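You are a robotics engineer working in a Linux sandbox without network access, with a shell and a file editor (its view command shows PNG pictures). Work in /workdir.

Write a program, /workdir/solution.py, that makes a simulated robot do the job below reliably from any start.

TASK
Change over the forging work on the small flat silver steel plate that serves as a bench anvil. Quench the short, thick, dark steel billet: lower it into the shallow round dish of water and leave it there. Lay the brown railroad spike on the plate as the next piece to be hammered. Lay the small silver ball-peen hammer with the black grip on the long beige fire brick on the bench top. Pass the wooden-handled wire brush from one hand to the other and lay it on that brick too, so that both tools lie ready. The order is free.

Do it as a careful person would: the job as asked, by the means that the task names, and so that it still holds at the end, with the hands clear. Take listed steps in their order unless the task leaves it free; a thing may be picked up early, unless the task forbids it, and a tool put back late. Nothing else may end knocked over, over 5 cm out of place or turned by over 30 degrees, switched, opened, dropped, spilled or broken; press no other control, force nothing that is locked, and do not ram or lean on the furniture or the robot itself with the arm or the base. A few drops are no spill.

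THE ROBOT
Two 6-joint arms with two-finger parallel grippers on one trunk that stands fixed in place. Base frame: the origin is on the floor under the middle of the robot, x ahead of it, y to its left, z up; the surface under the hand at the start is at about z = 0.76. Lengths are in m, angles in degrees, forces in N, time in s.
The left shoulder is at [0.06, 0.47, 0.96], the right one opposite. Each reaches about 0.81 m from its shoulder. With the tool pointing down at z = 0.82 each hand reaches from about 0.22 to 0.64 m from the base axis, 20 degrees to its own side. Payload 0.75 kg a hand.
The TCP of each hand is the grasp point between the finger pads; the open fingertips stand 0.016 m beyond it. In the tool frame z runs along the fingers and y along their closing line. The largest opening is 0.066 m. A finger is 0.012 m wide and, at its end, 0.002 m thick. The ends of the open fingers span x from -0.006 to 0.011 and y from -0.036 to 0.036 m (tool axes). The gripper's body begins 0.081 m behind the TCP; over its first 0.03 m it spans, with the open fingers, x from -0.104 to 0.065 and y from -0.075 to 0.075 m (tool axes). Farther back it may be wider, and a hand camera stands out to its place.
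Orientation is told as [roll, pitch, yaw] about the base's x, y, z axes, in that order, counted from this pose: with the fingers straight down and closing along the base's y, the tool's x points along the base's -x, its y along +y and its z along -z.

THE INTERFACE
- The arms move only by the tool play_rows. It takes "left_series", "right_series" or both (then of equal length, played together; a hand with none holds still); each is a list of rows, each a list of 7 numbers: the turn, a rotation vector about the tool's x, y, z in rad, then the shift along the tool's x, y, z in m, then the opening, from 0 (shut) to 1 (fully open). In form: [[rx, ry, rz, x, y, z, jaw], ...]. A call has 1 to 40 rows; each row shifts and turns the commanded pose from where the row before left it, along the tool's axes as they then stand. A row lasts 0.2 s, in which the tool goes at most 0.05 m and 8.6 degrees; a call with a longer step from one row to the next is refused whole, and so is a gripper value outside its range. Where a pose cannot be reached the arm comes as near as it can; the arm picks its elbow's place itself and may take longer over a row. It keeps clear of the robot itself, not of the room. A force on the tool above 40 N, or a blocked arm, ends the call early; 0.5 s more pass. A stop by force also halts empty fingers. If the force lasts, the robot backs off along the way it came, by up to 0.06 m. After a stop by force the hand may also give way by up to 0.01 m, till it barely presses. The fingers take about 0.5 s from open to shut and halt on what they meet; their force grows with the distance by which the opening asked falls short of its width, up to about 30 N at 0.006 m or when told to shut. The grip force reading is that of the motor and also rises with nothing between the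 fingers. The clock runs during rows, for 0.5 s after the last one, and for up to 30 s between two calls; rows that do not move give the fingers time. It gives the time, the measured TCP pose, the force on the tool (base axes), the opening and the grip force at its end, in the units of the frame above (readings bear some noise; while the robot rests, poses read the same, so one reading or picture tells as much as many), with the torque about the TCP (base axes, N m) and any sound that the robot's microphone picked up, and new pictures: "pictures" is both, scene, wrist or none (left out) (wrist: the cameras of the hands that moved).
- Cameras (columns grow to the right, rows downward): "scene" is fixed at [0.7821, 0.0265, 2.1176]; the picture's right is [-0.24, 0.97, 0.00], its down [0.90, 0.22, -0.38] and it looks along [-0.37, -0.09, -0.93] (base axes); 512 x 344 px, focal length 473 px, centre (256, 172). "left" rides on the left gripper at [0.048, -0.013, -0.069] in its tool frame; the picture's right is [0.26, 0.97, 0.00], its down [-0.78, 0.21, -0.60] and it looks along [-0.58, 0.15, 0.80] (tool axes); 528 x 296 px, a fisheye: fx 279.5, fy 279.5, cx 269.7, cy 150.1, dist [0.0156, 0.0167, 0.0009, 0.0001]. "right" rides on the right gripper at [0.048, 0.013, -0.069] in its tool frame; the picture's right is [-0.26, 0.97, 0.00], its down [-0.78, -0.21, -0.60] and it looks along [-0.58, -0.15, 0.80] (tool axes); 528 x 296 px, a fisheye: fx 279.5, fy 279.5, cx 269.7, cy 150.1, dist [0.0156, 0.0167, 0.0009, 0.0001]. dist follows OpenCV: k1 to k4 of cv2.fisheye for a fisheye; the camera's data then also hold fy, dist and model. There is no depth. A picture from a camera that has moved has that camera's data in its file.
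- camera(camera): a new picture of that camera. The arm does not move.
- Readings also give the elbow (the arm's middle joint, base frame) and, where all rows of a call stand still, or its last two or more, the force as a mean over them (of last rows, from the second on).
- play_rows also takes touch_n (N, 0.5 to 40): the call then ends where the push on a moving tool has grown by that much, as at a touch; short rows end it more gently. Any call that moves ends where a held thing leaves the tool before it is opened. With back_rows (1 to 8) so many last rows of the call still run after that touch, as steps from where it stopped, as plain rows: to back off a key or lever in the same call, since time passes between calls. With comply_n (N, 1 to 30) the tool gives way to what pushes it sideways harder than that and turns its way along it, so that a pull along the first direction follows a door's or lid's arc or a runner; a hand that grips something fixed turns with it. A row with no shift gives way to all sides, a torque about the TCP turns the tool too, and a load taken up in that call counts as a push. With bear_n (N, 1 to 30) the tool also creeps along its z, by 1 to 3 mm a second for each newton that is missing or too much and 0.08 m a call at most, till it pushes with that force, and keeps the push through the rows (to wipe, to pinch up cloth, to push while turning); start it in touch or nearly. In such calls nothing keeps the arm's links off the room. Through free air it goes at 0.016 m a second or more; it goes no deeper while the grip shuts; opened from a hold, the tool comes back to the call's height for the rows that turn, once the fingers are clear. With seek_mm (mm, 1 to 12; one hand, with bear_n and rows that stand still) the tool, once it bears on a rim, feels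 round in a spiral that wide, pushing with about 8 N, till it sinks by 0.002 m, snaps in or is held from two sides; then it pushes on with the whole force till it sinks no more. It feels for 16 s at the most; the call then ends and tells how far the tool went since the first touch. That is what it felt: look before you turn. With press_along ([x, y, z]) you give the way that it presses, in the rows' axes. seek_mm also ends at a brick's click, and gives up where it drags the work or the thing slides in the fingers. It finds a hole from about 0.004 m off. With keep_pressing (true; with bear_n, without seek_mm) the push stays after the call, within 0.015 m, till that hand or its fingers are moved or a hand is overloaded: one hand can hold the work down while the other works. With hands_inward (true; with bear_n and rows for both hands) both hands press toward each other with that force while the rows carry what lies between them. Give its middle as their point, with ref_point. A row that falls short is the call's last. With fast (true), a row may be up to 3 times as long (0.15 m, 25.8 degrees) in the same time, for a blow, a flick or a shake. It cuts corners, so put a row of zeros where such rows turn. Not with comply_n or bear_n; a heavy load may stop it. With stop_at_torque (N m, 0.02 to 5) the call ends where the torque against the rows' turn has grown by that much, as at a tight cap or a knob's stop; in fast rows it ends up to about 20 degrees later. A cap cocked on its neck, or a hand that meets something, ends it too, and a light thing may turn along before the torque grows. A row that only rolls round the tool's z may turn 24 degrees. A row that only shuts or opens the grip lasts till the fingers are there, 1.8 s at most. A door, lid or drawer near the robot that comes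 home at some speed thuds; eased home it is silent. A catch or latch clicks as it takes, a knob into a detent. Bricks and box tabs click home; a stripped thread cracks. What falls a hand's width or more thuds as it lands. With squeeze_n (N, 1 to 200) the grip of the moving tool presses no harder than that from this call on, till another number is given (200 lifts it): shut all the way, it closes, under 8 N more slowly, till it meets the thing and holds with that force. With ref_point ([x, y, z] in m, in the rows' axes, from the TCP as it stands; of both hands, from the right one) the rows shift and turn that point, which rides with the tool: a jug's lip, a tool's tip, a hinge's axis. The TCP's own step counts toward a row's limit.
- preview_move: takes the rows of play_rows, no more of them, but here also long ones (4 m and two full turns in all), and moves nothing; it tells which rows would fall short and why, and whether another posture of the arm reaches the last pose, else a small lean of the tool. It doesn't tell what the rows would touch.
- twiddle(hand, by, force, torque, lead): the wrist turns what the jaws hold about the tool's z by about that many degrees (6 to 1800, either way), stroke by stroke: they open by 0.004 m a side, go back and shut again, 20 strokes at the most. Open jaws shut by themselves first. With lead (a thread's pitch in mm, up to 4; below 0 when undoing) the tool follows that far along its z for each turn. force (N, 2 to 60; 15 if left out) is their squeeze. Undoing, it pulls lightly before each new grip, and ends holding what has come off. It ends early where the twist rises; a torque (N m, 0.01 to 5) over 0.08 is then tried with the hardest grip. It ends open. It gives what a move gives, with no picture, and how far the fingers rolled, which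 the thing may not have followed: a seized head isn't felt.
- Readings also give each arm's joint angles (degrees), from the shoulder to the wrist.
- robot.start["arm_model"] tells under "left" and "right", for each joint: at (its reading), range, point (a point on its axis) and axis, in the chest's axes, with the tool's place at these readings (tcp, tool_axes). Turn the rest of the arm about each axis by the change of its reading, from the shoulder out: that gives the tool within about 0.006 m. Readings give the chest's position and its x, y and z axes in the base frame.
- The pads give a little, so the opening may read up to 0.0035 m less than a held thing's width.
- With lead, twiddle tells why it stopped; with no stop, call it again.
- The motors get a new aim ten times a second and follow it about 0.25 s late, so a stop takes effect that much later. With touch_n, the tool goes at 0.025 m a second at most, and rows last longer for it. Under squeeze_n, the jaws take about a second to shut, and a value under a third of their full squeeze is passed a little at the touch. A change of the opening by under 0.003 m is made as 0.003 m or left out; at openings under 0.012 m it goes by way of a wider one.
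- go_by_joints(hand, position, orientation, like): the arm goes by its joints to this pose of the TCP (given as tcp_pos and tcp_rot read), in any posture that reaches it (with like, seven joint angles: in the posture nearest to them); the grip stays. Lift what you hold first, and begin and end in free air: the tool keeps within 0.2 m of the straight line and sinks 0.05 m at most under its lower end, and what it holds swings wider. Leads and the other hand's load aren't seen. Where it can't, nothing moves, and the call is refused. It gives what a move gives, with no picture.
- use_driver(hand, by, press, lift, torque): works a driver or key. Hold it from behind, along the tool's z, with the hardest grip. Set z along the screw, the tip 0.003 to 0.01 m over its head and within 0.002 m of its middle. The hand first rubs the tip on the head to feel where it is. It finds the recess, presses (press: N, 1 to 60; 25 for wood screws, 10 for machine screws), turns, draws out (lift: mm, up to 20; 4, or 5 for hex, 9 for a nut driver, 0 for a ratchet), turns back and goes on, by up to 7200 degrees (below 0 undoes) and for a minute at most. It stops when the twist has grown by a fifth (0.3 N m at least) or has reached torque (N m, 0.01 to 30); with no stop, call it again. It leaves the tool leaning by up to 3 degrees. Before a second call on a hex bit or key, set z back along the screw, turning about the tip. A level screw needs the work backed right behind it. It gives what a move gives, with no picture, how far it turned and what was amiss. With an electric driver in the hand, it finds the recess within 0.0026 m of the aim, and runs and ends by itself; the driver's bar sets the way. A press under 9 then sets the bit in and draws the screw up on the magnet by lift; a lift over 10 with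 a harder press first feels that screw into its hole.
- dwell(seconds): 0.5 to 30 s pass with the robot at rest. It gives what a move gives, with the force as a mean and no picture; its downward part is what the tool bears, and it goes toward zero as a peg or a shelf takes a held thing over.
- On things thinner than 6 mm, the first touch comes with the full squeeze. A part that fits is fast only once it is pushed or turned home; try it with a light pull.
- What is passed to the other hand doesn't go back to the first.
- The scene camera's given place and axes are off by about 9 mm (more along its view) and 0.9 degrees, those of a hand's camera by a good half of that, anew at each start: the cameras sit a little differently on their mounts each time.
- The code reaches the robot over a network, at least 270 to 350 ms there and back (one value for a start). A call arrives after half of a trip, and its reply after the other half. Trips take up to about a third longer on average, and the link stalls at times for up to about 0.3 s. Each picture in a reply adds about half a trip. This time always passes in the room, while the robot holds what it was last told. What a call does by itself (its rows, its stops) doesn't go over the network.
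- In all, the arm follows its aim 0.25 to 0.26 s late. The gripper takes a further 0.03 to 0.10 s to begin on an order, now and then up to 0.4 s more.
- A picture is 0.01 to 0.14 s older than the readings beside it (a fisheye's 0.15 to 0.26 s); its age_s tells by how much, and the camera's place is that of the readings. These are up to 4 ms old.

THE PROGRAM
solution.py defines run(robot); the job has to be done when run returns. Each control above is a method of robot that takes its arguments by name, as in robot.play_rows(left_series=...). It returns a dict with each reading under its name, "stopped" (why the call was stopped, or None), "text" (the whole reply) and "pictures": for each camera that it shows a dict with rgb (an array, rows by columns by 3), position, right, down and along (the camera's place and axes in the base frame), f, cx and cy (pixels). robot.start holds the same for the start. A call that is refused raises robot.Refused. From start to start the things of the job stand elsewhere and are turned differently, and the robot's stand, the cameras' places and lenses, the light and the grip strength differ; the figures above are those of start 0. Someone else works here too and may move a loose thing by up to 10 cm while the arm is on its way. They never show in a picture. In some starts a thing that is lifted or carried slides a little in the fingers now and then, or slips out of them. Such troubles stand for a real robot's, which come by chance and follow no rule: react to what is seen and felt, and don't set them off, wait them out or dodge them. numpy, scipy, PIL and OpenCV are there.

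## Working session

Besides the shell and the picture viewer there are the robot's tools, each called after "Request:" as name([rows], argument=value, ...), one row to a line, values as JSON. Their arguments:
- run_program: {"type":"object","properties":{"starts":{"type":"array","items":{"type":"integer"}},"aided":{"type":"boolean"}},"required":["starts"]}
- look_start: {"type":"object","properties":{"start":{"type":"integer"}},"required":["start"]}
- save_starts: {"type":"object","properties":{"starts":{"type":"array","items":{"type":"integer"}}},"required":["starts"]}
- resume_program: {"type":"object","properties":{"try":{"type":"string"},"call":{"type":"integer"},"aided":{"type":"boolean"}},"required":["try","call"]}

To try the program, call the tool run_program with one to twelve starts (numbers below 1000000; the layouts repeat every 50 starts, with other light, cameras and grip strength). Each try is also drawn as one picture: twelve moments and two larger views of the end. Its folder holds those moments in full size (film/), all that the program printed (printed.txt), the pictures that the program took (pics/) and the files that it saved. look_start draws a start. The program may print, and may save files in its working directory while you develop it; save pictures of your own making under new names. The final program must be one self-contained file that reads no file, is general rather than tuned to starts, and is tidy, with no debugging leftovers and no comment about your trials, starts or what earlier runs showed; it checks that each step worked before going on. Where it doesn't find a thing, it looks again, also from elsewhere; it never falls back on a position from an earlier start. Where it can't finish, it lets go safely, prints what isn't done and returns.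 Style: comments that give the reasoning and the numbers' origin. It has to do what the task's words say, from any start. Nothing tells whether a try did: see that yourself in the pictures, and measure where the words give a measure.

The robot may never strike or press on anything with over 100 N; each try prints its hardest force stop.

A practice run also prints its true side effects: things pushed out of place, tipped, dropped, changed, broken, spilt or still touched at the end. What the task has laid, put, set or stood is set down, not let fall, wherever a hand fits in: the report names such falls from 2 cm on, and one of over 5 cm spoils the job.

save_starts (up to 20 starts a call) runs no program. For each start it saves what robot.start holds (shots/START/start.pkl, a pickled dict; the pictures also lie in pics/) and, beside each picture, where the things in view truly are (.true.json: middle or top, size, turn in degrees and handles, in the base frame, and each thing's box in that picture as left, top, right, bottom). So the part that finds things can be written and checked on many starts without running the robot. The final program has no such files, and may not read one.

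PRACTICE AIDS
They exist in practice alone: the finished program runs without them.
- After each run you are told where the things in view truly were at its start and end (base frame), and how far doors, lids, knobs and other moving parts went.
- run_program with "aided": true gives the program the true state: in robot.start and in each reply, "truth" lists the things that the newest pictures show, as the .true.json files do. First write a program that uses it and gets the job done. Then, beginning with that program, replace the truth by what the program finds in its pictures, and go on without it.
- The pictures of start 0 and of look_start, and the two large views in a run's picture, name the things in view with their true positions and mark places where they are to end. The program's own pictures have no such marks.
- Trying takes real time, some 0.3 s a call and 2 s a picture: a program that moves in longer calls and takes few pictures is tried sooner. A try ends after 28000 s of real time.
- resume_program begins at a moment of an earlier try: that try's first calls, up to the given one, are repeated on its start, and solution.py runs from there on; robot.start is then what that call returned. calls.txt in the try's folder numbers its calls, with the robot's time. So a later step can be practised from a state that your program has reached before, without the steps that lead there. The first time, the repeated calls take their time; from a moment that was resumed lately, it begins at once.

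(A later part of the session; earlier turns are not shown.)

```bash
cd /workdir/dev && cat parts/p3_view.py parts/p4_align.py
```

```text
# ------------------------------------------------------------------ pictures

def sample(image, pixels):
    """Bilinear values of an image at an array of pixel positions; 0 outside it."""
    flat = pixels.reshape(-1, 2).astype(np.float32)
    padded = np.vstack([flat, np.zeros((-len(flat) % 512, 2), np.float32)]).reshape(-1, 512, 2)
    values = cv2.remap(image, padded, None, cv2.INTER_LINEAR)
    return values.reshape(-1, *image.shape[2:])[:len(flat)].reshape(*pixels.shape[:-1], *image.shape[2:])


def slopes(image, blur):
    """Gradient (d/dcolumn, d/drow), scaled so that a sharp step of height h reads about h."""
    smooth = cv2.GaussianBlur(image, (0, 0), blur)
    scale = 2.5 * np.hypot(blur, 0.8) / 8
    return np.dstack([cv2.Sobel(smooth, -1, 1, 0, scale=scale), cv2.Sobel(smooth, -1, 0, 1, scale=scale)])


def edge_votes(slope, normals, sign):
    """From -1 to 1: how well the gradients agree with an edge that has these outward normals.

    Steps well over 0.12 (12 % in brightness) all count alike, so that a hard shadow edge
    doesn't outweigh the fainter true edge beside it, while stains count for little.
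    """
    across = slope[..., 0] * normals[..., 0] + slope[..., 1] * normals[..., 1]
    along = slope[..., 0] * normals[..., 1] - slope[..., 1] * normals[..., 0]
    power = across ** 2 + along ** 2 + 0.12 ** 2
    return np.where(sign, -across * np.abs(across), across ** 2 - along ** 2) / power


class View:
    """One picture, its lens, and which of its pixels show the bench rather than the robot."""

    def __init__(self, picture):
        self.picture = picture
        self.position = np.array(picture["position"], float)
        self.axes = Rotation.from_matrix(np.array([picture[k] for k in ("right", "down", "along")]).T).as_matrix()
        # Logarithms make the steps at edges independent of exposure and colour cast.
        red, green, blue = np.moveaxis(np.log(picture["rgb"].astype(np.float32) + 12), -1, 0)
        light = (red + green + blue) / 3
        self.channels = {LIGHT: light, WARM: light + 1.7 * (red - blue)}
        self.colours = np.dstack([light, red - blue, green - (red + blue) / 2])
        self.clear = np.zeros(light.shape, np.float32)
        self.clear[3:-3, 3:-3] = 1

    def project(self, points, position, axes):
        """Pixels of base-frame points; position and axes may be stacks of camera poses."""
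        lens = self.picture
        x, y, z = np.moveaxis((points - position[..., None, :]) @ axes, -1, 0)
        if "dist" in lens:
            radius = np.hypot(x, y) + 1e-9
            angle = np.arctan2(radius, z)
            scale = angle * np.polyval([*lens["dist"][::-1], 1], angle ** 2) / radius
        else:
            scale = 1 / np.maximum(z, 1e-3)
        return np.stack([lens["cx"] + lens["f"] * x * scale, lens["cy"] + lens.get("fy", lens["f"]) * y * scale], -1)

    def project_edges(self, points, tangents, position, axes):
        """Pixels of edge points, and the unit normals there (outward, for faces seen from above)."""
        pixels = self.project(points, position, axes)
        ahead = self.project(points + tangents * MM, position, axes) - pixels
        ahead /= np.linalg.norm(ahead, axis=-1, keepdims=True) + 1e-9
        return pixels, np.stack([-ahead[..., 1], ahead[..., 0]], -1)

    def hide_polygon(self, pixels):
        polygon = [np.clip(pixels, -4000, 4000).astype(np.int32)]
        cv2.fillPoly(self.clear, polygon, 0)
        cv2.polylines(self.clear, polygon, True, 0, 8)

    def hide_balls(self, balls):
        centres = self.project(balls[:, :3], self.position, self.axes)
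        sines = np.minimum(balls[:, 3] / np.linalg.norm(balls[:, :3] - self.position, axis=1), 1)
        for (column, row), radius in zip(centres, self.picture["f"] * np.arcsin(sines)):
            cv2.circle(self.clear, (round(column), round(row)), int(radius) + 1, 0, -1)

    def without(self, points):
        """A copy in which the edges through these points don't count."""
        view = copy(self)
        view.clear = self.clear.copy()
        view.hide_balls(np.c_[points, np.full(len(points), 3 * MM)])
        return view

    def shows(self, points):
        return sample(self.clear, self.project(points, self.position, self.axes)) > 0.99

    def balance_colours(self):
        """Count colours from that of the bench, which fills most of the working area."""
        grid = np.stack(np.meshgrid(np.arange(0.25, 0.66, 0.01), np.arange(-0.45, 0.45, 0.01), BENCH_Z), -1)
        grid = grid.reshape(-1, 3)
        pixels = self.project(grid[self.shows(grid)], self.position, self.axes)
        self.colours -= np.median(sample(self.colours, pixels) if len(pixels) > 50 else self.colours[::9, 9], axis=0)

    def likeness(self, pixels, colour):
        """From 0 to 1: how much pixels look like a colour. Lightness counts little, for the shadows."""
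        misfit = (((sample(self.colours, pixels) - colour) / np.float32([0.4, 0.12, 0.06])) ** 2).sum(-1)
        return 1 / (1 + misfit ** 2)


def sweep(views, shape, frame, low, high, swing=np.pi):
    """The best place of a shape on the xy plane of a frame: between two corners, turned by `swing` at most.

    The pictures are redrawn as a map of the plane of each outline, where the outline has its true
    size wherever it lies; all places and turns are then tried. An edge counts as far as the colour
    4 mm inside it is right. Gives the share of the outline that was found, and the pose.
    """
    cell, bins = 2 * MM, 32
    pad = int(shape.radius / cell) + 2
    rows, cols = (round((b - a) / cell) + 1 for a, b in zip(low, high))
    x, y = np.meshgrid(*(a + cell * np.arange(-pad, n + pad) for a, n in zip(low, (rows, cols))), indexing="ij")
    directions = np.arange(bins) * 2 * np.pi / bins
    normals = np.stack([np.cos(directions), np.sin(directions)], -1).astype(np.float32)
    maps = []
    for o in shape.outlines:
        plane = to_base(frame, np.dstack([x, y, np.full_like(x, o.points[0, 2])]))
        total, seen_by = np.zeros((bins, *x.shape), np.float32), 0
        for view in views:
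            pixels = view.project(plane, view.position, view.axes)
            slope = slopes(sample(cv2.GaussianBlur(view.channels[o.channel], (0, 0), 0.6), pixels), 0.8)
            like = cv2.blur(view.likeness(pixels, o.colour), (2, 2))
            clear = cv2.erode(sample(view.clear, pixels), np.ones((3, 3)))
            for layer, normal in zip(total, normals):
                votes = edge_votes(slope, normal[::-1], o.sign)
                layer += np.minimum(votes, votes * np.roll(like, np.round(2 * normal).astype(int), (0, 1))) * clear
            seen_by = seen_by + clear
        maps.append(total / np.maximum(seen_by, 1))
    best, pose, swing = -np.inf, None, min(swing, shape.period / 2)
    for yaw in np.arange(-swing, swing + 1e-6, 2.5 * DEG):
        total, rot = np.zeros((rows, cols), np.float32), turn(UP * yaw)[:2]
        for o, votes in zip(shape.outlines, maps):
            cells = np.round(o.points @ rot.T / cell).astype(int) + pad
            facing = np.round((np.arctan2(o.normals[:, 1], o.normals[:, 0]) + yaw) * bins / 2 / np.pi)
            for (i, j), k in zip(cells, facing.astype(int) % bins):
                total += votes[k, i:i + rows, j:j + cols]
        i, j = np.unravel_index(total.argmax(), total.shape)
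        if total[i, j] > best:
            best, pose = total[i, j], pose_at(low[0] + i * cell, low[1] + j * cell, 0, yaw)
    return best / len(shape.points), compose(frame, pose)


class EdgeFit:
    """Fits a model's edges to a picture.

    `edges(ys)` gives the pixels and outward normals of the model's edge points for a stack of
    parameter vectors; the parameters have mean 0 and the covariance `prior` before the fit.
    """

    def __init__(self, view, edges, channel, sign, prior):
        self.view, self.edges, self.channel, self.sign, self.prior = view, edges, channel, sign, prior
        self.y = np.zeros(len(prior))
        self.information = np.zeros_like(prior)

    def slopes(self, blur):
        return {channel: slopes(image, blur) for channel, image in self.view.channels.items()}

    def read(self, fields, pixels):
        return np.where((self.channel == LIGHT)[:, None], sample(fields[LIGHT], pixels), sample(fields[WARM], pixels))

    def search(self):
        """Random search over the prior, from a blurred picture to a sharp one."""
        random = np.random.default_rng(0)
        root = np.linalg.cholesky(self.prior)

        def draw(count):
            return random.normal(size=(count, len(root))) @ root.T

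        reach = np.median(np.linalg.norm(self.edges(draw(40))[0] - self.edges(self.y[None])[0], axis=-1))
        ys = draw(int(np.clip(100 * reach, 300, 3000))) * 1.2
        for blur in (4, 3, 2.2, 1.6, 1.2, 1):
            if blur > max(reach / 2, 1.2):
                continue
            fields, score = self.slopes(blur), []
            for part in np.array_split(ys, len(ys) // 300 + 1):
                pixels, normals = self.edges(part)
                votes = edge_votes(self.read(fields, pixels), normals, self.sign)
                score.append(((votes - 0.1) * sample(self.view.clear, pixels)).sum(1))
            # Among equally good fits the one nearer the prior's middle wins.
            score = np.concatenate(score) - 0.3 * (np.linalg.solve(root, ys.T) ** 2).sum(0)
            best = ys[np.argsort(-score)[:20]]
            ys = np.vstack([best, np.repeat(best, 20, axis=0) + draw(400) * min(0.5, 1.3 * blur / reach)])
        self.y = best[0]

    def refine(self, use=True):
        """Gauss-Newton on the distances to the nearest edges; notes which points found one."""
        fields, steps = self.slopes(0.8), np.sqrt(np.diag(self.prior)) * 0.01
        prior_information = np.linalg.inv(self.prior)
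        for window in (3.5, 3, 2.5, 2, 2):
            pixels, normals = self.edges(np.vstack([self.y, self.y + np.diag(steps)]))
            jacobian = ((pixels[1:] - pixels[0]) * normals[0]).sum(-1).T / steps
            offsets = np.arange(-window, window + 0.1, 0.25)
            line = pixels[0] + offsets[:, None, None] * normals[0]
            slope = self.read(fields, line)
            rise = -(slope * normals[0]).sum(-1)
            strength = np.where(self.sign, rise, np.abs(rise))
            peak = np.zeros(strength.shape, bool)
            peak[1:-1] = (strength[1:-1] > strength[:-2]) & (strength[1:-1] >= strength[2:])
            votes = np.maximum(edge_votes(slope, normals[0], self.sign), 0) * peak
            nearest = (votes / (1 + (offsets[:, None] / window) ** 2)).argmax(0)
            miss = offsets[nearest]
            self.visible = sample(self.view.clear, line).min(0) > 0.99
            self.votes = votes[nearest, np.arange(len(miss))] * self.visible / (1 + (miss / 1.5) ** 4)
            # Neighbouring points err alike, so each counts as if it were good to 1.2 px only.
            weight = self.votes * use / 1.2 ** 2
            self.information = jacobian.T @ (jacobian * weight[:, None])
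            self.y = self.y + np.linalg.solve(self.information + prior_information,
                                              jacobian.T @ (weight * miss) - prior_information @ self.y)


# Corners of the open finger on the tool's +y side as the hand camera sees it (tool axes, mm):
# far end of the outer edge, the two corners of the tip, far end of the inner edge.
FINGER = np.array([(18.3, 54.5, -30), (8.8, 34.5, 16), (-1, 33, 16), (-18.4, 38, -30)]) * MM
MOUNT_SPREAD = np.array([0.4 * DEG] * 3 + [4 * MM, 4 * MM, 5 * MM])  # "a good half" of 9 mm and 0.9 degrees


def finger_edges():
    shares = (np.linspace(0.15, 0.97, 24), np.linspace(0.2, 0.8, 8), np.linspace(0.03, 1.2, 24))
    points = np.vstack([a + np.outer(t, b - a) for a, b, t in zip(FINGER, FINGER[1:], shares)])
    tangents = np.vstack([[(b - a) / np.linalg.norm(b - a)] * len(t) for a, b, t in zip(FINGER, FINGER[1:], shares)])
    return np.vstack([points, points * [1, -1, 1]]), np.vstack([tangents, tangents * [-1, 1, -1]])


class Map:
    """Where the things are, and how far the arms and cameras are from what they report.

    The arms' readings are off by several degrees, which offsets at the six joints explain well.
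    One Kalman filter holds those offsets, the cameras' mounts and the things' poses,
    so every picture of known things also sharpens the hand-eye calibration.
    """

    def __init__(self, start):
        self.chains = {hand: Chain(start, hand) for hand in HANDS}
        self.slots, spreads = {}, []
        blocks = {"scene": [0.8 * DEG] * 3 + [10 * MM, 10 * MM, 16 * MM]}
        for hand in HANDS:
            blocks[hand, "joints"] = np.array([1.5, 1.2, 1.2, 3, 3, 3.5]) * DEG
            blocks[hand, "shift"] = [8 * MM] * 3
            blocks[hand, "mount"] = MOUNT_SPREAD
        blocks.update({name: [1.0] * 6 for name in SHAPES})
        for key, spread in blocks.items():
            self.slots[key] = slice(len(spreads), len(spreads) + len(spread))
            spreads += list(spread)
        self.x, self.cov = np.zeros(len(spreads)), np.diag(np.square(spreads))
        self.shapes = {}   # how each thing lies, for those whose place is known
        self.mounts = {}   # nominal pose of each hand camera in its tool frame
        for hand in HANDS:
            view, (tcp, tool) = View(start["pictures"][hand]), read_pose(start, hand)
            self.mounts[hand] = (view.position - tcp) @ tool, tool.T @ view.axes
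            # The joint offsets turn the tool by degrees but move its TCP by millimetres only.
            q = self.chains[hand].read(start)
            slope = self.jacobian(lambda x: self.tool_pose(hand, q, x)[0])
            self.absorb(slope, np.eye(3) * (3 * MM) ** 2, np.zeros(3), np.zeros((3, 3)))

    def __getitem__(self, key):
        return self.x[self.slots[key]].copy()

    def jacobian(self, function):
        middle = function(self.x)
        return np.array([(function(self.x + step) - middle) / 1e-5 for step in np.eye(len(self.x)) * 1e-5]).T

    def absorb(self, slope, noise, y, after):
        """Take in that y = slope (x - self.x) + noise came out as y, with the covariance `after`."""
        before = slope @ self.cov @ slope.T + noise
        gain = np.linalg.solve(before, slope @ self.cov).T
        self.x = self.x + gain @ y
        self.cov = self.cov - gain @ (before - after) @ gain.T
        self.cov = (self.cov + self.cov.T) / 2

    def tool_pose(self, hand, q, x=None):
        """True TCP and tool axes at the joint readings q."""
        x = self.x if x is None else x
        tcp, tool, _, _ = self.chains[hand].forward(q + x[self.slots[hand, "joints"]])
        return tcp + x[self.slots[hand, "shift"]], tool

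    def mount(self, hand, error):
        position, axes = self.mounts[hand]
        return position + error[..., 3:], turn(error[..., :3]) @ axes

    def camera_pose(self, view, x):
        if view.name == "scene":
            error = x[self.slots["scene"]]
            return view.told[0] + error[3:], turn(error[:3]) @ view.told[1]
        tcp, tool = self.tool_pose(view.name, self.chains[view.name].read(view.reply), x)
        position, axes = self.mount(view.name, x[self.slots[view.name, "mount"]])
        return tcp + tool @ position, tool @ axes

    def fit_mount(self, reply, hand):
        """Find the camera's place on its hand from the dark, fully open fingers in its picture."""
        view, (points, tangents) = View(reply["pictures"][hand]), finger_edges()
        view.channels[LIGHT] *= -1
        slot = self.slots[hand, "mount"]
        fit = EdgeFit(view, lambda ys: view.project_edges(points, tangents, *self.mount(hand, self.x[slot] + ys)),
                      np.full(len(points), LIGHT), np.ones(len(points)), self.cov[slot, slot].copy())
        fit.search()
        fit.refine()
        support = fit.votes.sum() / max(fit.visible.sum(), 1)
        if support > 0.5:
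            after = np.linalg.inv(fit.information / 2 + np.linalg.inv(fit.prior))
            self.absorb(np.eye(len(self.x))[slot], 0, fit.y, after)
        return support

    def hand_pose(self, reply, hand):
        tcp, tool = self.tool_pose(hand, self.chains[hand].read(reply))
        return pose_of(tcp, tool * TOOL)

    def arm_balls(self, reply, hand):
        return np.vstack([hand_balls(self.hand_pose(reply, hand), reply[hand + "_grip_width"]),
                          self.chains[hand].link_balls(self.chains[hand].read(reply))])

    def view(self, reply, name):
        """A picture of a reply, with its camera's calibrated pose and the robot masked out."""
        view = View(reply["pictures"][name])
        view.name, view.reply, view.told = name, reply, (view.position, view.axes)
        view.position, view.axes = self.camera_pose(view, self.x)
        for hand in HANDS:
            if hand == name:
                self.hide_fingers(view, reply[hand + "_grip_width"])
            else:
                view.hide_balls(self.arm_balls(reply, hand))
        return view

    def hide_fingers(self, view, width):
        outer, tip, heel, inner = FINGER - [0, (FULL_OPEN - width) / 2, 0]
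        # Once the jaws leave their stop, the fingers' bosses rise over the outer edge, up to the tips' level.
        outer = tip + 1.5 * (outer - tip) if width > 0.06 else tip + [0, 0.3, 0]
        corners = np.array([outer, tip, heel, heel + 1.8 * (inner - heel), (-0.03, 0.2, -0.09), (0.03, 0.2, -0.06)])
        rim = np.vstack([np.linspace(a, b, 12) for a, b in zip(corners, np.roll(corners, -1, axis=0))])
        for side in (1, -1):
            view.hide_polygon(view.project(rim * [1, side, 1], *self.mount(view.name, self[view.name, "mount"])))

    def put(self, name, shape, pose, spread, view=None):
        """Start a thing's estimate afresh; found in `view`, it shares that camera's error too."""
        slot = self.slots[name]
        self.x[slot], self.shapes[name] = pose, shape
        link = np.eye(len(self.x))
        link[slot] = 0
        if view is not None:
            middle = to_base(pose, UP * shape.top)
            ray = (middle - view.position) @ view.axes

            def foot(x):
                position, axes = self.camera_pose(view, x)
                down = axes @ ray
                hit = position + down * (middle[2] - position[2]) / down[2]
                return pose_at(*hit[:2], yaw=turn_between(view.axes, axes)[2])

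            link[slot] = self.jacobian(foot)
        self.cov = link @ self.cov @ link.T
        self.loosen(name, spread)

    def loosen(self, name, spread):
        """Add doubt about a thing's pose; each row of `spread` is one way in which it may be off."""
        self.cov[self.slots[name], self.slots[name]] += spread.T @ spread

    def fit(self, view, names):
        """Fit the named things and the camera to a picture together; nothing is kept yet."""
        shapes, poses = [self.shapes[name] for name in names], np.array([self[name] for name in names])
        owner, channel, sign, *colour = np.vstack([[(i, o.channel, o.sign, *o.colour)] * len(o.points)
                                                   for i, shape in enumerate(shapes) for o in shape.outlines]).T

        def edges(ys, inset=0):
            points, tangents = [], []
            for shape, pose in zip(shapes, np.swapaxes(poses + ys[:, 6:].reshape(len(ys), -1, 6), 0, 1)):
                axes = np.swapaxes(axes_of(pose), 1, 2)
                points.append((shape.points - inset * shape.normals) @ axes + pose[:, None, :3])
                tangents.append(np.cross(UP, shape.normals) @ axes)
            return view.project_edges(np.hstack(points), np.hstack(tangents),
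                                      view.position + ys[:, 3:6], turn(ys[:, :3]) @ view.axes)

        def seen(x):
            position, axes = self.camera_pose(view, x)
            return np.concatenate([turn_between(view.axes, axes), position, *(x[self.slots[n]] for n in names)])

        # What the filter's model leaves out: sag and play in the arm, and the outlines' own errors.
        slack = [0.01 * DEG] * 3 + [0.1 * MM] * 3 if view.name == "scene" else [0.25 * DEG] * 3 + [1.2 * MM] * 3
        slack += [0.8 * MM, 0.8 * MM, 0.5 * MM, 0.4 * DEG, 0.2 * DEG, 0.2 * DEG] * len(names)
        slope, noise = self.jacobian(seen), np.diag(np.square(slack))
        fit = EdgeFit(view, edges, channel, sign, slope @ self.cov @ slope.T + noise)
        fit.search()
        fit.refine()
        votes = fit.votes * view.likeness(edges(fit.y[None], 4 * MM)[0][0], np.transpose(colour))
        fit.slope, fit.noise, fit.owner = slope, noise, np.array(names)[owner.astype(int)]
        fit.support = {n: votes[fit.owner == n].sum() / max(fit.visible[fit.owner == n].sum(), 10) for n in names}
        return fit

    def keep(self, fit, names):
        """Update the filter from a fit, with the edges of the named things only."""
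        fit.refine(np.isin(fit.owner, names))
        self.absorb(fit.slope, fit.noise, fit.y, np.linalg.inv(fit.information + np.linalg.inv(fit.prior)))
        fit.view.position, fit.view.axes = self.camera_pose(fit.view, self.x)
```

```bash
cd /workdir/dev && cat parts/p5_arm.py parts/p6_cell.py
```

```text
# ---------------------------------------------------------------------- arms

# Step lengths per row of 0.2 s: an empty hand, a loaded one, and close to things.
BRISK, STEADY, GENTLE = 0.035, 0.022, 0.012
JAW_ROOM = 9 * MM  # between each open pad and the thing; the hand gets within 3 mm of its aim
# At 0.55 N per mm, a lead within these limits lets a blocked hand press with 25 N at most.
LEAD_LIMITS = (-0.03, -0.03, -0.018, -0.1, -0.1, -0.1), (0.03, 0.03, 0.06, 0.1, 0.1, 0.1)


class Arm:
    """One arm, told where to go in true poses.

    The soft joints come to rest up to 10 mm short, and 25 mm more under the billet. So the command
    is kept ahead of the wanted reading by a `lead`, which `settle` learns from what is missing.
    """

    def __init__(self, cell, hand):
        self.cell, self.hand, self.chain = cell, hand, cell.map.chains[hand]
        self.command, self.lead = read_pose(cell.reply, hand), np.zeros(6)
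        self.goal, self.opening = self.pose(), FULL_OPEN
        self.load = None
        self.engaged = False  # whether the fingers are down among the things
        # Behind the bench and turned inward, the hand leaves the scene camera a clear view.
        side = np.sign(self.chain.shoulder[1])
        self.rest_pose = pose_at(0.09, 0.22 * side, 1.02, -80 * DEG * side)

    def pose(self):
        return self.cell.map.hand_pose(self.cell.reply, self.hand)

    def width(self):
        return self.cell.reply[self.hand + "_grip_width"]

    def load_pose(self, pose=None):
        """Pose of the thing in the hand, with the hand where it is or at `pose`."""
        return compose(self.pose() if pose is None else pose, relative(self.load.grip, pose_at()))

    def solve(self, pose):
        return self.chain.inverse(pose[:3] - self.cell.map[self.hand, "shift"], axes_of(pose) * TOOL)

    def rows_along(self, poses, step):
        """Rows through the poses, within the limits of 0.05 m and 8.6 degrees, and the last command.

        A change of the lead is spread over rows too: as a jump it would read as a force.
        """
        rows, (tcp, tool) = [], self.command
        for pose in poses:
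            q = self.solve(pose)
            if q is None:
                raise Trouble(f"the {self.hand} hand's way is out of reach")
            aim, axes = self.chain.forward(q - self.cell.map[self.hand, "joints"])[:2]
            shift = aim + self.lead[:3] - tcp
            spin = tool.T @ turn_between(tool, turn(self.lead[3:]) @ axes)
            count = int(max(np.linalg.norm(shift) / (1.4 * step), np.linalg.norm(spin) / (8.5 * DEG))) + 1
            for _ in range(count):
                rows.append([*(spin / count).tolist(), *(shift @ tool / count).tolist(), self.opening / FULL_OPEN])
                tool = tool @ turn(spin / count)
            tcp = tcp + shift
        return rows, (tcp, tool)

    def play(self, rows):
        """Play rows; gives why they were stopped, or None. Notices a load that has left the hand."""
        fell_short = False
        for first in range(0, len(rows), 40):
            reply = self.cell.reply = self.cell.robot.play_rows(**{self.hand + "_series": rows[first:first + 40]})
            fell_short |= "out of reach" in reply["text"]
            if reply["stopped"]:
                break
        tcp, tool = read_pose(reply, self.hand)
        if reply["stopped"]:
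            self.command, self.goal = (tcp, tool), self.pose()
        elif fell_short:  # the robot has cut the command back to what it could reach
            self.command = tcp + self.lead[:3], turn(self.lead[3:]) @ tool
        if self.load and self.width() < 0.4 * self.load.shape.width:
            name, self.load, self.lead = self.load.name, None, np.zeros(6)
            raise Trouble(f"the {name} has slipped out of the {self.hand} hand")
        return reply["stopped"]

    def wait_rows(self, count):
        return [[0.0] * 6 + [self.opening / FULL_OPEN]] * count

    def move(self, target, step=BRISK):
        """Go to a pose. Far out, friction can read as 40 N and stop the arm; it then goes on from there.

        Empty fingers that are stopped down among the things have met one, and don't press on.
        """
        for _ in range(1 if self.engaged and not self.load else 4):
            rows, self.command = self.rows_along(self.chain.path(self.goal, target, step), step)
            self.goal = target.copy()
            if not self.play(rows + self.wait_rows(2)):
                return
        raise Trouble(f"the {self.hand} hand is held up")

    def settle(self, tolerance):
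        """Correct the lead till the hand is within the tolerance of its goal; gives what is left."""
        for tries_left in (3, 2, 1, 0):
            pose = self.pose()
            miss = np.r_[(self.goal - pose)[:3], turn_between(axes_of(pose), axes_of(self.goal))]
            distance = np.linalg.norm(miss * [1, 1, 1, 0.1, 0.1, 0.1])
            if distance < tolerance or not tries_left:
                return distance
            self.lead = np.clip(self.lead + miss, *LEAD_LIMITS)
            self.move(self.goal, GENTLE)

    def land(self, height):
        """Lower the load till it rests, which should be at this TCP height; gives how much higher it was.

        A change in the joints' friction reads like a touch, so the force is no guide. The load rests
        when the hand stops following: the soft arm then presses with 4 N more for each step of 8 mm.
        """
        self.move(self.goal - pose_at(z=28 * MM), GENTLE / 2)  # takes up the friction's 20 mm of slack
        stalls = 0
        while self.goal[2] > height - 48 * MM and self.pose()[2] > height - 12 * MM:
            before = self.pose()[2]
            self.move(self.goal - pose_at(z=8 * MM), GENTLE / 2)
            stalls = stalls + 1 if before - self.pose()[2] < 3 * MM else 0
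            if stalls > (self.pose()[2] > height + 5 * MM):  # an early stall has to hold twice
                break
        self.lead = np.zeros(6)
        self.move(self.pose(), GENTLE)  # stop pressing, or the fingers would sink as they open
        return self.pose()[2] - height

    def set_jaws(self, opening):
        self.opening = float(min(opening, FULL_OPEN))
        self.play(self.wait_rows(3))

    def withdraw(self):
        """Open just enough, and draw the fingers straight up."""
        self.load = None
        self.set_jaws(max(self.opening, self.width() + 2 * JAW_ROOM))
        self.move(self.goal + pose_at(z=0.06), GENTLE)
        self.engaged = False


# What a hand holds; `grip` is the hand's pose as seen from the thing.
Load = namedtuple("Load", "name shape grip")


# ------------------------------------------------------------------- looking

WORK_AREA = np.array([(0.2, -0.56), (0.74, 0.52)])  # the part of the bench that the arms reach
SHIFT = 0.12                                        # someone may move a thing by 0.1 m
# Doubt about a thing just found, lying level or leaning on another; and about the grip on a load.
LEVEL = np.diag([3 * MM, 3 * MM, 0.3 * MM, 2 * DEG, 0.1 * DEG, 0.1 * DEG])
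LEANING = np.diag([5 * MM, 5 * MM, 4 * MM, 2 * DEG, 3 * DEG, 3 * DEG])
HELD = np.diag([3 * MM, 3 * MM, 3 * MM, 1.5 * DEG, 7 * DEG, DEG])
# Share of the visible outline that has to be found: midway between what each thing gets in clear
# view (0.4 to 0.85) and what its likeliest double gets (0.1 to 0.3).
CONVINCING = {"brick": 0.36, "dish": 0.36, "plate": 0.42, "billet": 0.36, "spike": 0.27, "hammer": 0.28, "brush": 0.35}


def is_level(pose):
    """Whether a thing lies flat on the bench or on one of the holders."""
    return abs(pose[4]) < 1.5 * DEG and min(abs(pose[2] - BENCH_Z - floor) for floor in FLOORS.values()) < 3 * MM


def square(reach):
    return np.array([(-reach, -reach), (reach, reach)])


class Cell:
    """The robot's latest reply, its arms, and what its cameras tell about the things."""

    def __init__(self, robot):
        self.robot, self.reply, self.map = robot, robot.start, Map(robot.start)
        self.arms = [Arm(self, hand) for hand in HANDS]
        self.expected = set()  # things that should lie where the map last had them
        self.unused_cameras = set(HANDS)
        for hand in HANDS:
            self.map.fit_mount(self.reply, hand)

    def other(self, arm):
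        return self.arms[arm is self.arms[0]]

    def picture(self, camera):
        self.reply = {**self.reply, **self.robot.camera(camera=camera)}
        # At the start the dark fingers may have been seen against the robot's dark stand.
        if camera in self.unused_cameras:
            self.unused_cameras.remove(camera)
            self.map.fit_mount(self.reply, camera)
        return self.map.view(self.reply, camera)

    def views(self, *cameras, show_load=False):
        """New pictures, with the robot and what it holds masked out."""
        views = [self.picture(camera) for camera in cameras]
        for view in views:
            for arm in self.arms:
                if arm.load and not show_load:
                    view.hide_balls(arm.load.shape.body(arm.load_pose()))
            view.balance_colours()
        return views

    def things(self):
        """Shape and pose of each thing that is known, on the bench or in a hand."""
        held = {arm.load.name: (arm.load.shape, arm.load_pose()) for arm in self.arms if arm.load}
        return {**held, **{name: (shape, self.map[name]) for name, shape in self.map.shapes.items()}}

    def note(self, name, shape, pose, view=None):
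        self.map.put(name, shape, pose, LEVEL if is_level(pose) else LEANING, view)
        self.expected.add(name)

    def forget(self, name):
        self.map.shapes.pop(name, None)

    def has_stayed(self, name, pose):
        return np.linalg.norm((self.map[name] - pose)[:2]) < 10 * MM

    def depth_in(self, holder, points):
        """How far the outermost of the points is inside the holder's outline."""
        if holder not in self.map.shapes:
            return -np.inf
        return -self.map.shapes[holder].outside(self.map[holder], np.atleast_2d(points)).max()

    def beneath(self, shape, pose):
        """What a thing at this pose would be resting on."""
        return next((holder for holder in FLOORS if self.depth_in(holder, shape.centre(pose)) > 0), "bench")

    def resting(self, name, shape, pose):
        """A thing's pose once it has sunk onto what is under it.

        It balances on the two supports, one on each side of its centre of mass, that hold that centre highest.
        """
        along = np.arange(shape.points[:, 0].min(), shape.points[:, 0].max(), 3 * MM)
        axis = to_base(pose, np.outer(along, (1, 0, 0)))
        under = [below.surface(self.map[other], axis) for other, below in self.map.shapes.items() if other != name]
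        heights = np.max([0 * along, *under], axis=0) - np.interp(along, *shape.belly)
        tail, head = along < shape.balance, along > shape.balance
        rises = (heights[head] - heights[tail, None]) / (along[head] - along[tail, None])
        middles = heights[tail, None] + rises * (shape.balance - along[tail, None])
        rise = np.clip(rises.flat[middles.argmax()], -0.7, 0.7)
        return pose_at(*pose[:2], BENCH_Z + middles.max() - rise * shape.balance, pose[3], np.arcsin(rise))

    def share_shown(self, views, shape, pose):
        points = to_base(pose, shape.points)
        return np.any([view.shows(points) for view in views], axis=0).mean()

    def convincing(self, name, views, found, shape, pose):
        """A mistake hardly falls just where the thing is expected, so there a thing in shadow passes too."""
        expected = name in self.expected and np.linalg.norm((pose - self.map[name])[:2]) < 15 * MM
        return found > CONVINCING[name] * (0.55 if expected else 1) * max(self.share_shown(views, shape, pose), 0.35)

    def only(self, name, views):
        """The views without the other things' edges, since an edge belongs to one thing only."""
        for other, shape in self.map.shapes.items():
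            if other != name:
                views = [view.without(to_base(self.map[other], shape.points)) for view in views]
        return views

    def match(self, name, views, shape, floor, area):
        """Sweep an area at one height; a match that wouldn't rest there is sought again as it would lie."""
        found, pose = sweep(views, shape, pose_at(z=BENCH_Z + floor), *area)
        for _ in range(4):
            rest = self.resting(name, shape, pose) if name in GOALS else pose
            if abs(rest[2] - pose[2]) < 3 * MM and abs(rest[4] - pose[4]) < 2 * DEG:
                return found, rest
            found, pose = sweep(views, shape, rest, *square(0.04))
        return 0, pose

    def search(self, name, views, area):
        """Look for a thing in an area, in all the ways that it may lie, on the bench or on another thing."""
        views, options = self.only(name, views), []
        for holder, shape in product(FLOORS if name in GOALS else ["bench"], SHAPES[name]):
            low, high = area
            if holder != "bench":
                if holder not in self.map.shapes:
                    continue
                near = self.map[holder][:2] + square(self.map.shapes[holder].radius + shape.balance)
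                low, high = np.maximum(low, near[0]), np.minimum(high, near[1])
            if (high > low).all():
                found, pose = self.match(name, views, shape, FLOORS[holder], (low, high))
                if self.convincing(name, views, found, shape, pose):
                    options.append((found * (1 if shape is SHAPES[name][0] else 0.95), shape, pose))
        if options:
            self.note(name, *max(options, key=lambda option: option[0])[1:], views[0])
        return bool(options)

    def still_there(self, name, views):
        """Whether a thing shows at its known place, and nowhere round it clearly better."""
        shape, known, views = self.map.shapes[name], self.map[name], self.only(name, views)
        found, pose = sweep(views, shape, known, *square(10 * MM), 5 * DEG)
        self.map.loosen(name, np.diag(0.7 * wrap(pose - known)))
        rival = sweep(views, shape, known, *square(SHIFT), 20 * DEG)[0]
        return found > 0.88 * rival and self.convincing(name, views, found, shape, pose)

    def refine(self, views):
        """Sharpen the map and the calibration with all the known things that the pictures show."""
        sharpened = set()
        for view in views:
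            names = [name for name, shape in self.map.shapes.items()
                     if self.share_shown([view], shape, self.map[name]) > 0.2]
            if names:
                fit = self.map.fit(view, names)
                names = [name for name in names if fit.support[name] > 0.33]
                self.map.keep(fit, names)
                sharpened.update(names)
        return sharpened

    def take_stock(self, views):
        """Check the places of all things that the pictures show, and look for those that are missing."""
        for name, shape in list(self.map.shapes.items()):
            if self.share_shown(views, shape, self.map[name]) > 0.4:
                if not is_level(self.map[name]) or not self.still_there(name, views):
                    self.forget(name)
        # A thing that has fallen comes last, as it lies on top of the others.
        for name in sorted(SHAPES, key=lambda name: name not in self.expected):
            if name not in self.things():
                self.search(name, views, WORK_AREA)
        self.refine(views)

    def check_load(self, arm, views):
        """See how a load sits in the hand: between the pads it may have slid or pivoted."""
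        load, pose = arm.load, arm.load_pose()
        slid = [compose(arm.pose(), relative(load.grip + slide, pose_at())) for slide in HELD]
        self.map.put(load.name, load.shape, pose, wrap(slid - pose))
        if load.name in self.refine(views):
            arm.load = load._replace(grip=relative(self.map[load.name], arm.pose()))
        self.forget(load.name)
```

```bash
cd /workdir/dev && cat dbg.py; echo ------; cat t_plan3.py; echo ------; cat t_plan.py; echo -----; cat replay.py; echo -----; cat common.py; echo ----; cat ed.py; cat build.py; cat mkexp.py; cat show.py
```

```text
import pickle as _pk, time as _time, traceback as _tb
np.set_printoptions(suppress=True, linewidth=220, precision=1)
_N={'brick':'large fire brick','dish':'flux dish','plate':'steel plate','billet':'steel billet','brush':'wire brush','spike':'railroad spike','hammer':'ball-peen hammer'}
_S={}
def _p(P): return None if P is None else '['+' '.join(f'{v:.0f}' for v in np.r_[P[:3]*1000,np.degrees(P[3:])])+']'
def _f(a):
    if isinstance(a,Arm): return a.hand
    if isinstance(a,np.ndarray) and a.shape==(6,): return _p(a)
    if isinstance(a,(float,np.floating)): return f'{a:.3g}'
    if isinstance(a,Load): return f'Load({a.name},{_p(a.grip)})'
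    if isinstance(a,Way): return f'Way({a.cost:.1f},{_f(a.arm)},{_p(a.grip)},{_p(a.place)})'
    if isinstance(a,View): return a.name
    if isinstance(a,Shape): return 'shape%d'%[k for v in SHAPES.values() for k,s in enumerate(v) if s is a][0]
    if isinstance(a,(list,tuple)): return '('+','.join(map(_f,a))+')' if len(a)<8 else f'<{len(a)}>'
    return str(a)[:40].replace('\n','')
def _say(*a): _S['trace'].append(f"{len(_S['log'])-1:3d} t{_S['log'][-1][1].get('t',0):.0f} "+' '.join(map(str,a)))
def _trace(cls,name,before=False):
    fn=getattr(cls,name)
    def w(self,*a,**k):
        if before: _say('>',name,*map(_f,a))
        r=fn(self,*a,**k)
        if not before: _say(' ',name,*map(_f,a),'->',_f(r))
        return r
    setattr(cls,name,w)
for _n in ('survey','transfer','grasp','deliver','hand_over','look_for','set_down'): _trace(Job,_n,True)
for _c,_n in ((Planner,'best_pick'),(Planner,'best_pass'),(Job,'choose'),(Arm,'land'),(Planner,'stand_off')): _trace(_c,_n)
_st=Cell.still_there; _sw=sweep
def sweep(*a): r=_sw(*a); _S['sw0']=_S.get('sw'); _S['sw']=r; return r
def _still(self,name,views):
    k=self.map[name]; r=_st(self,name,views); f,p=_S['sw0']; g,q=_S['sw']; sh=self.share_shown(views,self.map.shapes[name],p)
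    _S['still'].append((name,[v.name for v in views],f,g,sh,r))
    if not r or f/max(sh,.01)<CONVINCING[name]*.7: _say('  still',name,_f(views),r,f'found {f:.2f} rival {g:.2f} share {sh:.2f}',_p(k),_p(q))
    return r
Cell.still_there=_still
_se=Cell.search
def _search(self,name,views,area):
    r=_se(self,name,views,area); _say('  search',name,_f(views),r,*((_f(self.map.shapes[name]),_p(self.map[name])) if r else ()),'last %.2f'%_S['sw'][0]); return r
Cell.search=_search
_cl=Cell.check_load
def _check(self,arm,views):
    g=arm.load.grip; _cl(self,arm,views); _say('  check_load',_p(g),_p(arm.load.grip))
Cell.check_load=_check
class _Proxy:
    def __init__(s,robot): s.r=robot; s.start=robot.start; s.Refused=robot.Refused
    def __getattr__(s,n):
        fn=getattr(s.r,n)
        def w(**k):
            r=fn(**k); j=_S.get('job'); q={**r,'args':k}
            if j and r.get('pictures'): q['state']=(j.map.x.copy(),{n:_f(v) for n,v in j.map.shapes.items()},{a.hand:a.load and (a.load.name,a.load.grip) for a in j.cell.arms})
            if j: q['goal']={a.hand:a.goal.copy() for a in j.cell.arms}
            _S['log'].append((n,q))
            if r.get('stopped') and 'as was asked' not in r['stopped']: _say('STOP',r['stopped'])
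            for key in r:
                if 'reach' in key: _say('SHORT',key[:6],r[key])
                if 'sound' in key or 'heard' in key: _say('SOUND',r[key])
            if j and r.get('truth'):
                for a in j.cell.arms:
                    for t in r['truth']:
                        if a.load and t['name']==_N[a.load.name]:
                            P=a.load_pose(); _say('    held',a.hand,a.load.name,_p(P),'true',t['centre'],t['yaw'],t['tilt'],t['foot_top_z'],'w',a.width())
            return r
        return w
_print=print
def print(*a): _say('PRINT',*a); _print(*a)
def run(robot):
    _S.update(log=[('start',robot.start)],trace=[],still=[]); t0=_time.time()
    try:
        _S['job']=j=Job(_Proxy(robot)); j.run()
    except Exception: _say(_tb.format_exc()); raise
    finally:
        import resource; _say('cpu',round(_time.process_time()),'wall',round(_time.time()-t0),'MB',resource.getrusage(resource.RUSAGE_SELF).ru_maxrss//1024)
        _pk.dump(_S['log'],open('log.pkl','wb')); _pk.dump(_S['still'],open('still.pkl','wb')); open('trace.txt','w').write('\n'.join(_S['trace'])+'\n')
------
from t_plan import *
def wr(a,P): q=np.degrees(a.solve(P)); return f'e{q[2]:.0f} w{q[4]:.0f} r{q[5]:.0f}'
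def gs(g): return f'({g[0]*1000:.0f},{np.degrees(g[4]):.0f})'
var=int(sys.argv[1])
for s in map(int,sys.argv[2:]) if sys.argv[2:] else range(40):
    j=job(s); line=f'{s:2d}'; t0=time.time(); P=j.plan
    for n in GOALS:
        sh=SHAPES[n][var if n=='brush' else 0]; j.map.put(n,sh,j.map[n],LEVEL); line+=f' | {n[:3]}'
        for k in range(3):
            try: w,places=j.choose(n)
            except Trouble as e: line+=' NO WAY'; break
            line+=f' {w.cost:.1f} {w.arm.hand[0]}'
            if not places: break
            line+=f' RELAY({j.direct_way(n,j.map[n]).cost:.0f}) {f(w.place)[1:-9]}'; j.map.put(n,sh,w.place,LEVEL); j.relayed.add(n)
        p=w.place
        if n=='brush':
            h=P.best_handover(w.arm,Load(n,sh,w.grip),j.map[n]); c,p=P.best_place(j.right,Load(n,sh,h.grip),h.place,P.goal_places(n,sh)); rel=relative(j.map['brick'],p)
            line+=f' {gs(w.grip)} {wr(w.arm,compose(j.map[n],w.grip))} > {gs(h.grip)} lay {c:.1f} {wr(j.right,compose(p,h.grip))} v{rel[1]*1000:.0f} s{np.degrees(wrap(rel[3],np.pi)):.0f} t{np.degrees(np.abs(rel[4:]).max()):.0f}'
        j.map.put(n,sh,pose_at(*p[:2],BENCH_Z+FLOORS[GOALS[n]],p[3]),LEVEL)
    print(line,round(time.time()-t0),flush=True)
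------
from common import *
class R: pass
def job(s):
    r=R(); r.start=start(s); j=Job(r); T=truth(s)
    for n in SHAPES: j.map.put(n,SHAPES[n][0],tpose(T,n),LEVEL)
    rep=dict(r.start)
    for a in j.cell.arms:
        q=np.zeros(7); q[a.chain.joints]=np.degrees(a.solve(a.rest_pose)); rep[a.hand+'_joint angles']=q
    j.cell.reply=rep
    return j
LEVEL=LEVEL
def f(P): return '['+' '.join(f'{v:.0f}' for v in np.r_[P[:3]*1000,np.degrees(P[3:])])+']'
if __name__=='__main__':
  for s in map(int,sys.argv[1:]) if sys.argv[1:] else range(40):
    j=job(s); line=f'{s:2d}'; t0=time.time()
    for n in GOALS:
        sh=SHAPES[n][0]; places=j.plan.goal_places(n,sh)
        c,a,g,room=j.plan.best_pass(j.left,j.right) if n=='brush' else j.plan.best_pick(n,j.cell.arms,places)
        if c==np.inf: line+=f' | {n} INF'; continue
        line+=f' | {c:4.1f} {a.hand[0]} u{g[0]*1000:.0f} l{np.degrees(g[4]):.0f} r{room*1000:.0f}'
        if n=='brush': a=j.right; x,fc=max(PASS_GRIPS,key=lambda o:abs(o[0]-g[0])); g=grip_pose(sh,x,fc,PASS_LEAN)
        p=j.plan.best_place(a,Load(n,sh,g),j.map[n],places)[1]; rel=relative(j.map[GOALS[n]],p)
        line+=f' e{np.degrees(a.solve(compose(p,g))[2]):.0f} '+(f'v{rel[1]*1000:.0f} s{np.degrees(wrap(rel[3],np.pi)):.0f}' if GOALS[n]=='brick' else '')+f' t{np.degrees(np.abs(rel[4:]).max()):.0f}'
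        j.map.put(n,sh,pose_at(*p[:2],BENCH_Z+FLOORS[GOALS[n]],p[3]),LEVEL)
    print(line,round(time.time()-t0),flush=True)
-----
from common import *
def cell_at(L,i):
    """A Cell whose map state is that logged at picture call i."""
    class R: start=L[0][1]
    c=Cell(R); c.unused_cameras=set(); c.expected=set(SHAPES)
    r={}
    for m,q in L[:i+1]: r={**r,**q}
    x,shapes,loads=L[i][1]['state']
    c.map.x=x.copy(); c.map.shapes={n:SHAPES[n][int(v[5:])] for n,v in shapes.items()}
    c.reply=r
    for a in c.arms:
        l=loads[a.hand]
        if l: a.load=Load(l[0],SHAPES[l[0]][0],l[1])
    return c
def view_at(L,i,c=None,show_load=False):
    c=c or cell_at(L,i)
    class R:
        @staticmethod
        def camera(camera): return L[i][1]
    c.robot=R
    return c,c.views(list(L[i][1]['pictures'])[0],show_load=show_load)[0]
def overlay(c,v,scale=2,names=None,poses=None):
    im=v.picture['rgb'][...,::-1].copy(); im=cv2.resize(im,None,fx=scale,fy=scale,interpolation=cv2.INTER_CUBIC)
    m=cv2.resize(v.clear,None,fx=scale,fy=scale)<.5; im[m]=im[m]//4*3+[60,0,0]
    items=[(s,c.map[n],(0,255,0)) for n,s in c.map.shapes.items() if not names or n in names]+(poses or [])
    for s,p,col in items:
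        for q in v.project(to_base(p,s.points[::2]),v.position,v.axes):
            if np.isfinite(q).all() and abs(q).max()<3000: cv2.circle(im,(int((q[0]+.5)*scale),int((q[1]+.5)*scale)),1,col,-1)
    return im
-----
import sys; sys.path.insert(0,'/workdir/dev')
import build; open('/workdir/dev/sol.py','w').write(build.text())
from sol import *
import pickle,glob,time
from truth import truth,start
from sheet import sheet
np.set_printoptions(legacy="1.25",precision=1,suppress=True,linewidth=220)
NAMES={'brick':'large fire brick','dish':'flux dish','plate':'steel plate','billet':'steel billet','brush':'wire brush','spike':'railroad spike','hammer':'ball-peen hammer'}
def tpose(T,n):
    if isinstance(T,list): T={t['name']:t for t in T}
    t=T.get(NAMES[n])
    if t is None: return None
    a=np.radians(t['yaw']); p=np.array(t['centre'][:2]); v=np.array([-np.sin(a),np.cos(a)])
    if n=='spike': p=p-0.0073*v
    if n=='hammer': p=p+0.0125*v; a+=np.pi
    return pose_at(*p,t['foot_top_z'][0] if n!='hammer' else t['centre'][2]-.01,a)
def load(d): return pickle.load(open(d+'/log.pkl','rb'))
def draw(view,fit):
    im=view.picture['rgb'][...,::-1].copy(); im=cv2.resize(im,None,fx=2,fy=2,interpolation=cv2.INTER_CUBIC)
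    m=cv2.resize(view.clear,None,fx=2,fy=2)<.5; im[m]=im[m]//2+[40,0,0]
    P=fit.edges(fit.y[None])[0][0]
    for p,vo,vi in zip(P,fit.votes,fit.visible):
        if vi: cv2.circle(im,(int(p[0]*2+1),int(p[1]*2+1)),1,(0,255,0) if vo>.3 else (0,0,255),-1)
    return im
----
def sub(p,a,b,n=1):
    p='/workdir/dev/'+p; s=open(p).read(); assert s.count(a)>=1,(p,a); assert n!=1 or s.count(a)==1,(p,a,s.count(a)); open(p,'w').write(s.replace(a,b))
def cut(p,a,b,new):
    p='/workdir/dev/'+p; s=open(p).read(); i=s.index(a); j=s.index(b,i) if b else len(s); open(p,'w').write(s[:i]+new+s[j:])
P1,P2,P3,P4,P5,P6,P7,P8=['parts/'+n+'.py' for n in 'p1_geometry p2_shapes p3_view p4_align p5_arm p6_cell p7_plan p8_job'.split()]
import glob,sys
def text(): return ''.join(open(f).read() for f in sorted(glob.glob('/workdir/dev/parts/p*.py')))
if __name__=='__main__':
    open('/workdir/dev/sol.py','w').write(text())
    open('/workdir/solution.py','w').write(text()+''.join(open(f).read() for f in sys.argv[1:]))
"""mkexp.py RUN body.py : solution.py = geometry + the arm model of that run + an experiment."""
import sys,pickle
L=pickle.load(open('../runs/'+sys.argv[1]+'/log.pkl','rb')); s=L[0][1]
import json
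m={'arm_model':json.loads(json.dumps(s['arm_model'],default=lambda a:a.tolist())),'chest position':list(map(float,s['chest position']))}
head=open('parts/p1_geometry.py').read()+'\nMODEL='+repr(m)+'''
np.set_printoptions(legacy="1.25",precision=1,suppress=True,linewidth=220)
class X:
    def __init__(s,robot,h='left'):
        s.robot,s.h,s.ch,s.r=robot,h,Chain(MODEL,h),robot.start; s.sync(); s.show('start')
    def sync(s): s.q=s.ch.read(s.r); s.cmd=s.ch.forward(s.q)[:2]
    def show(s,tag):
        r,h=s.r,s.h; q=s.ch.read(r); at,ax,P,D=s.ch.forward(q); J=np.c_[np.cross(D,at-P),D].T
        F=np.array(r[h+'_wrist_force']); t=J.T@np.r_[F,r[h+'_ft_torque']]
        print(tag,r['t'],'q',np.degrees(q[1:3]),'err',np.degrees((q-s.q)[1:3]),'z',round(at[2]*1000),'|F|',round(np.linalg.norm(F)),'tau',t[1:3],(r['stopped'] or '')[:18])
    def joints(s,tag,steps,wait=2,**k):
        """steps: list of (shoulder, elbow) changes in degrees, one row each; the tool keeps its axes."""
        rows=[]; tcp,tool=s.cmd
        for a,b in steps:
            q=s.q.copy(); q[1]+=a*DEG; q[2]+=b*DEG
            w=s.ch.forward(q)[2][4]; p=w+s.ch.hand_length*tool[:,2]+ (tcp-s.ch.forward(s.q)[2][4]-s.ch.hand_length*tool[:,2])
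            rows.append([0,0,0,*((p-tcp)@tool).tolist(),0]); tcp=p; s.q=s.ch.inverse(tcp,tool)
        s.cmd=tcp,tool; s.go(tag,rows,wait,**k)
    def shift(s,tag,steps,wait=2,**k):
        rows=[]; tcp,tool=s.cmd; b=s.ch.bearing(tcp)
        for rad,z in steps:
            d=np.array([rad*np.cos(b),rad*np.sin(b),z])*MM; rows.append([0,0,0,*(d@tool).tolist(),0]); tcp=tcp+d
        s.cmd=tcp,tool; s.q=s.ch.inverse(tcp,tool); s.go(tag,rows,wait,**k)
    def go(s,tag,rows,wait,**k):
        s.r=s.robot.play_rows(**{s.h+'_series':rows+[[0]*7]*wait},**k); s.show(tag)
        if s.r['stopped']: s.sync()
'''
open('/workdir/solution.py','w').write(head+open(sys.argv[2]).read())
import sys,pickle,cv2; sys.path.insert(0,'/workdir/dev')
from sheet import sheet
L=pickle.load(open(sys.argv[1]+'/log.pkl','rb'))
ims=[];lab=[]
for a in sys.argv[4:]:
    i=int(a.rstrip('lrs')); P=L[i][1]['pictures']
    for c,p in P.items():
        if a[-1].isdigit() or c[0]==a[-1]: ims.append(p['rgb'][...,::-1].copy()); lab.append(f'{i}{c[0]}')
sheet(ims,'/workdir/dev/a.png',cols=int(sys.argv[2]),scale=float(sys.argv[3]),labels=lab)
```

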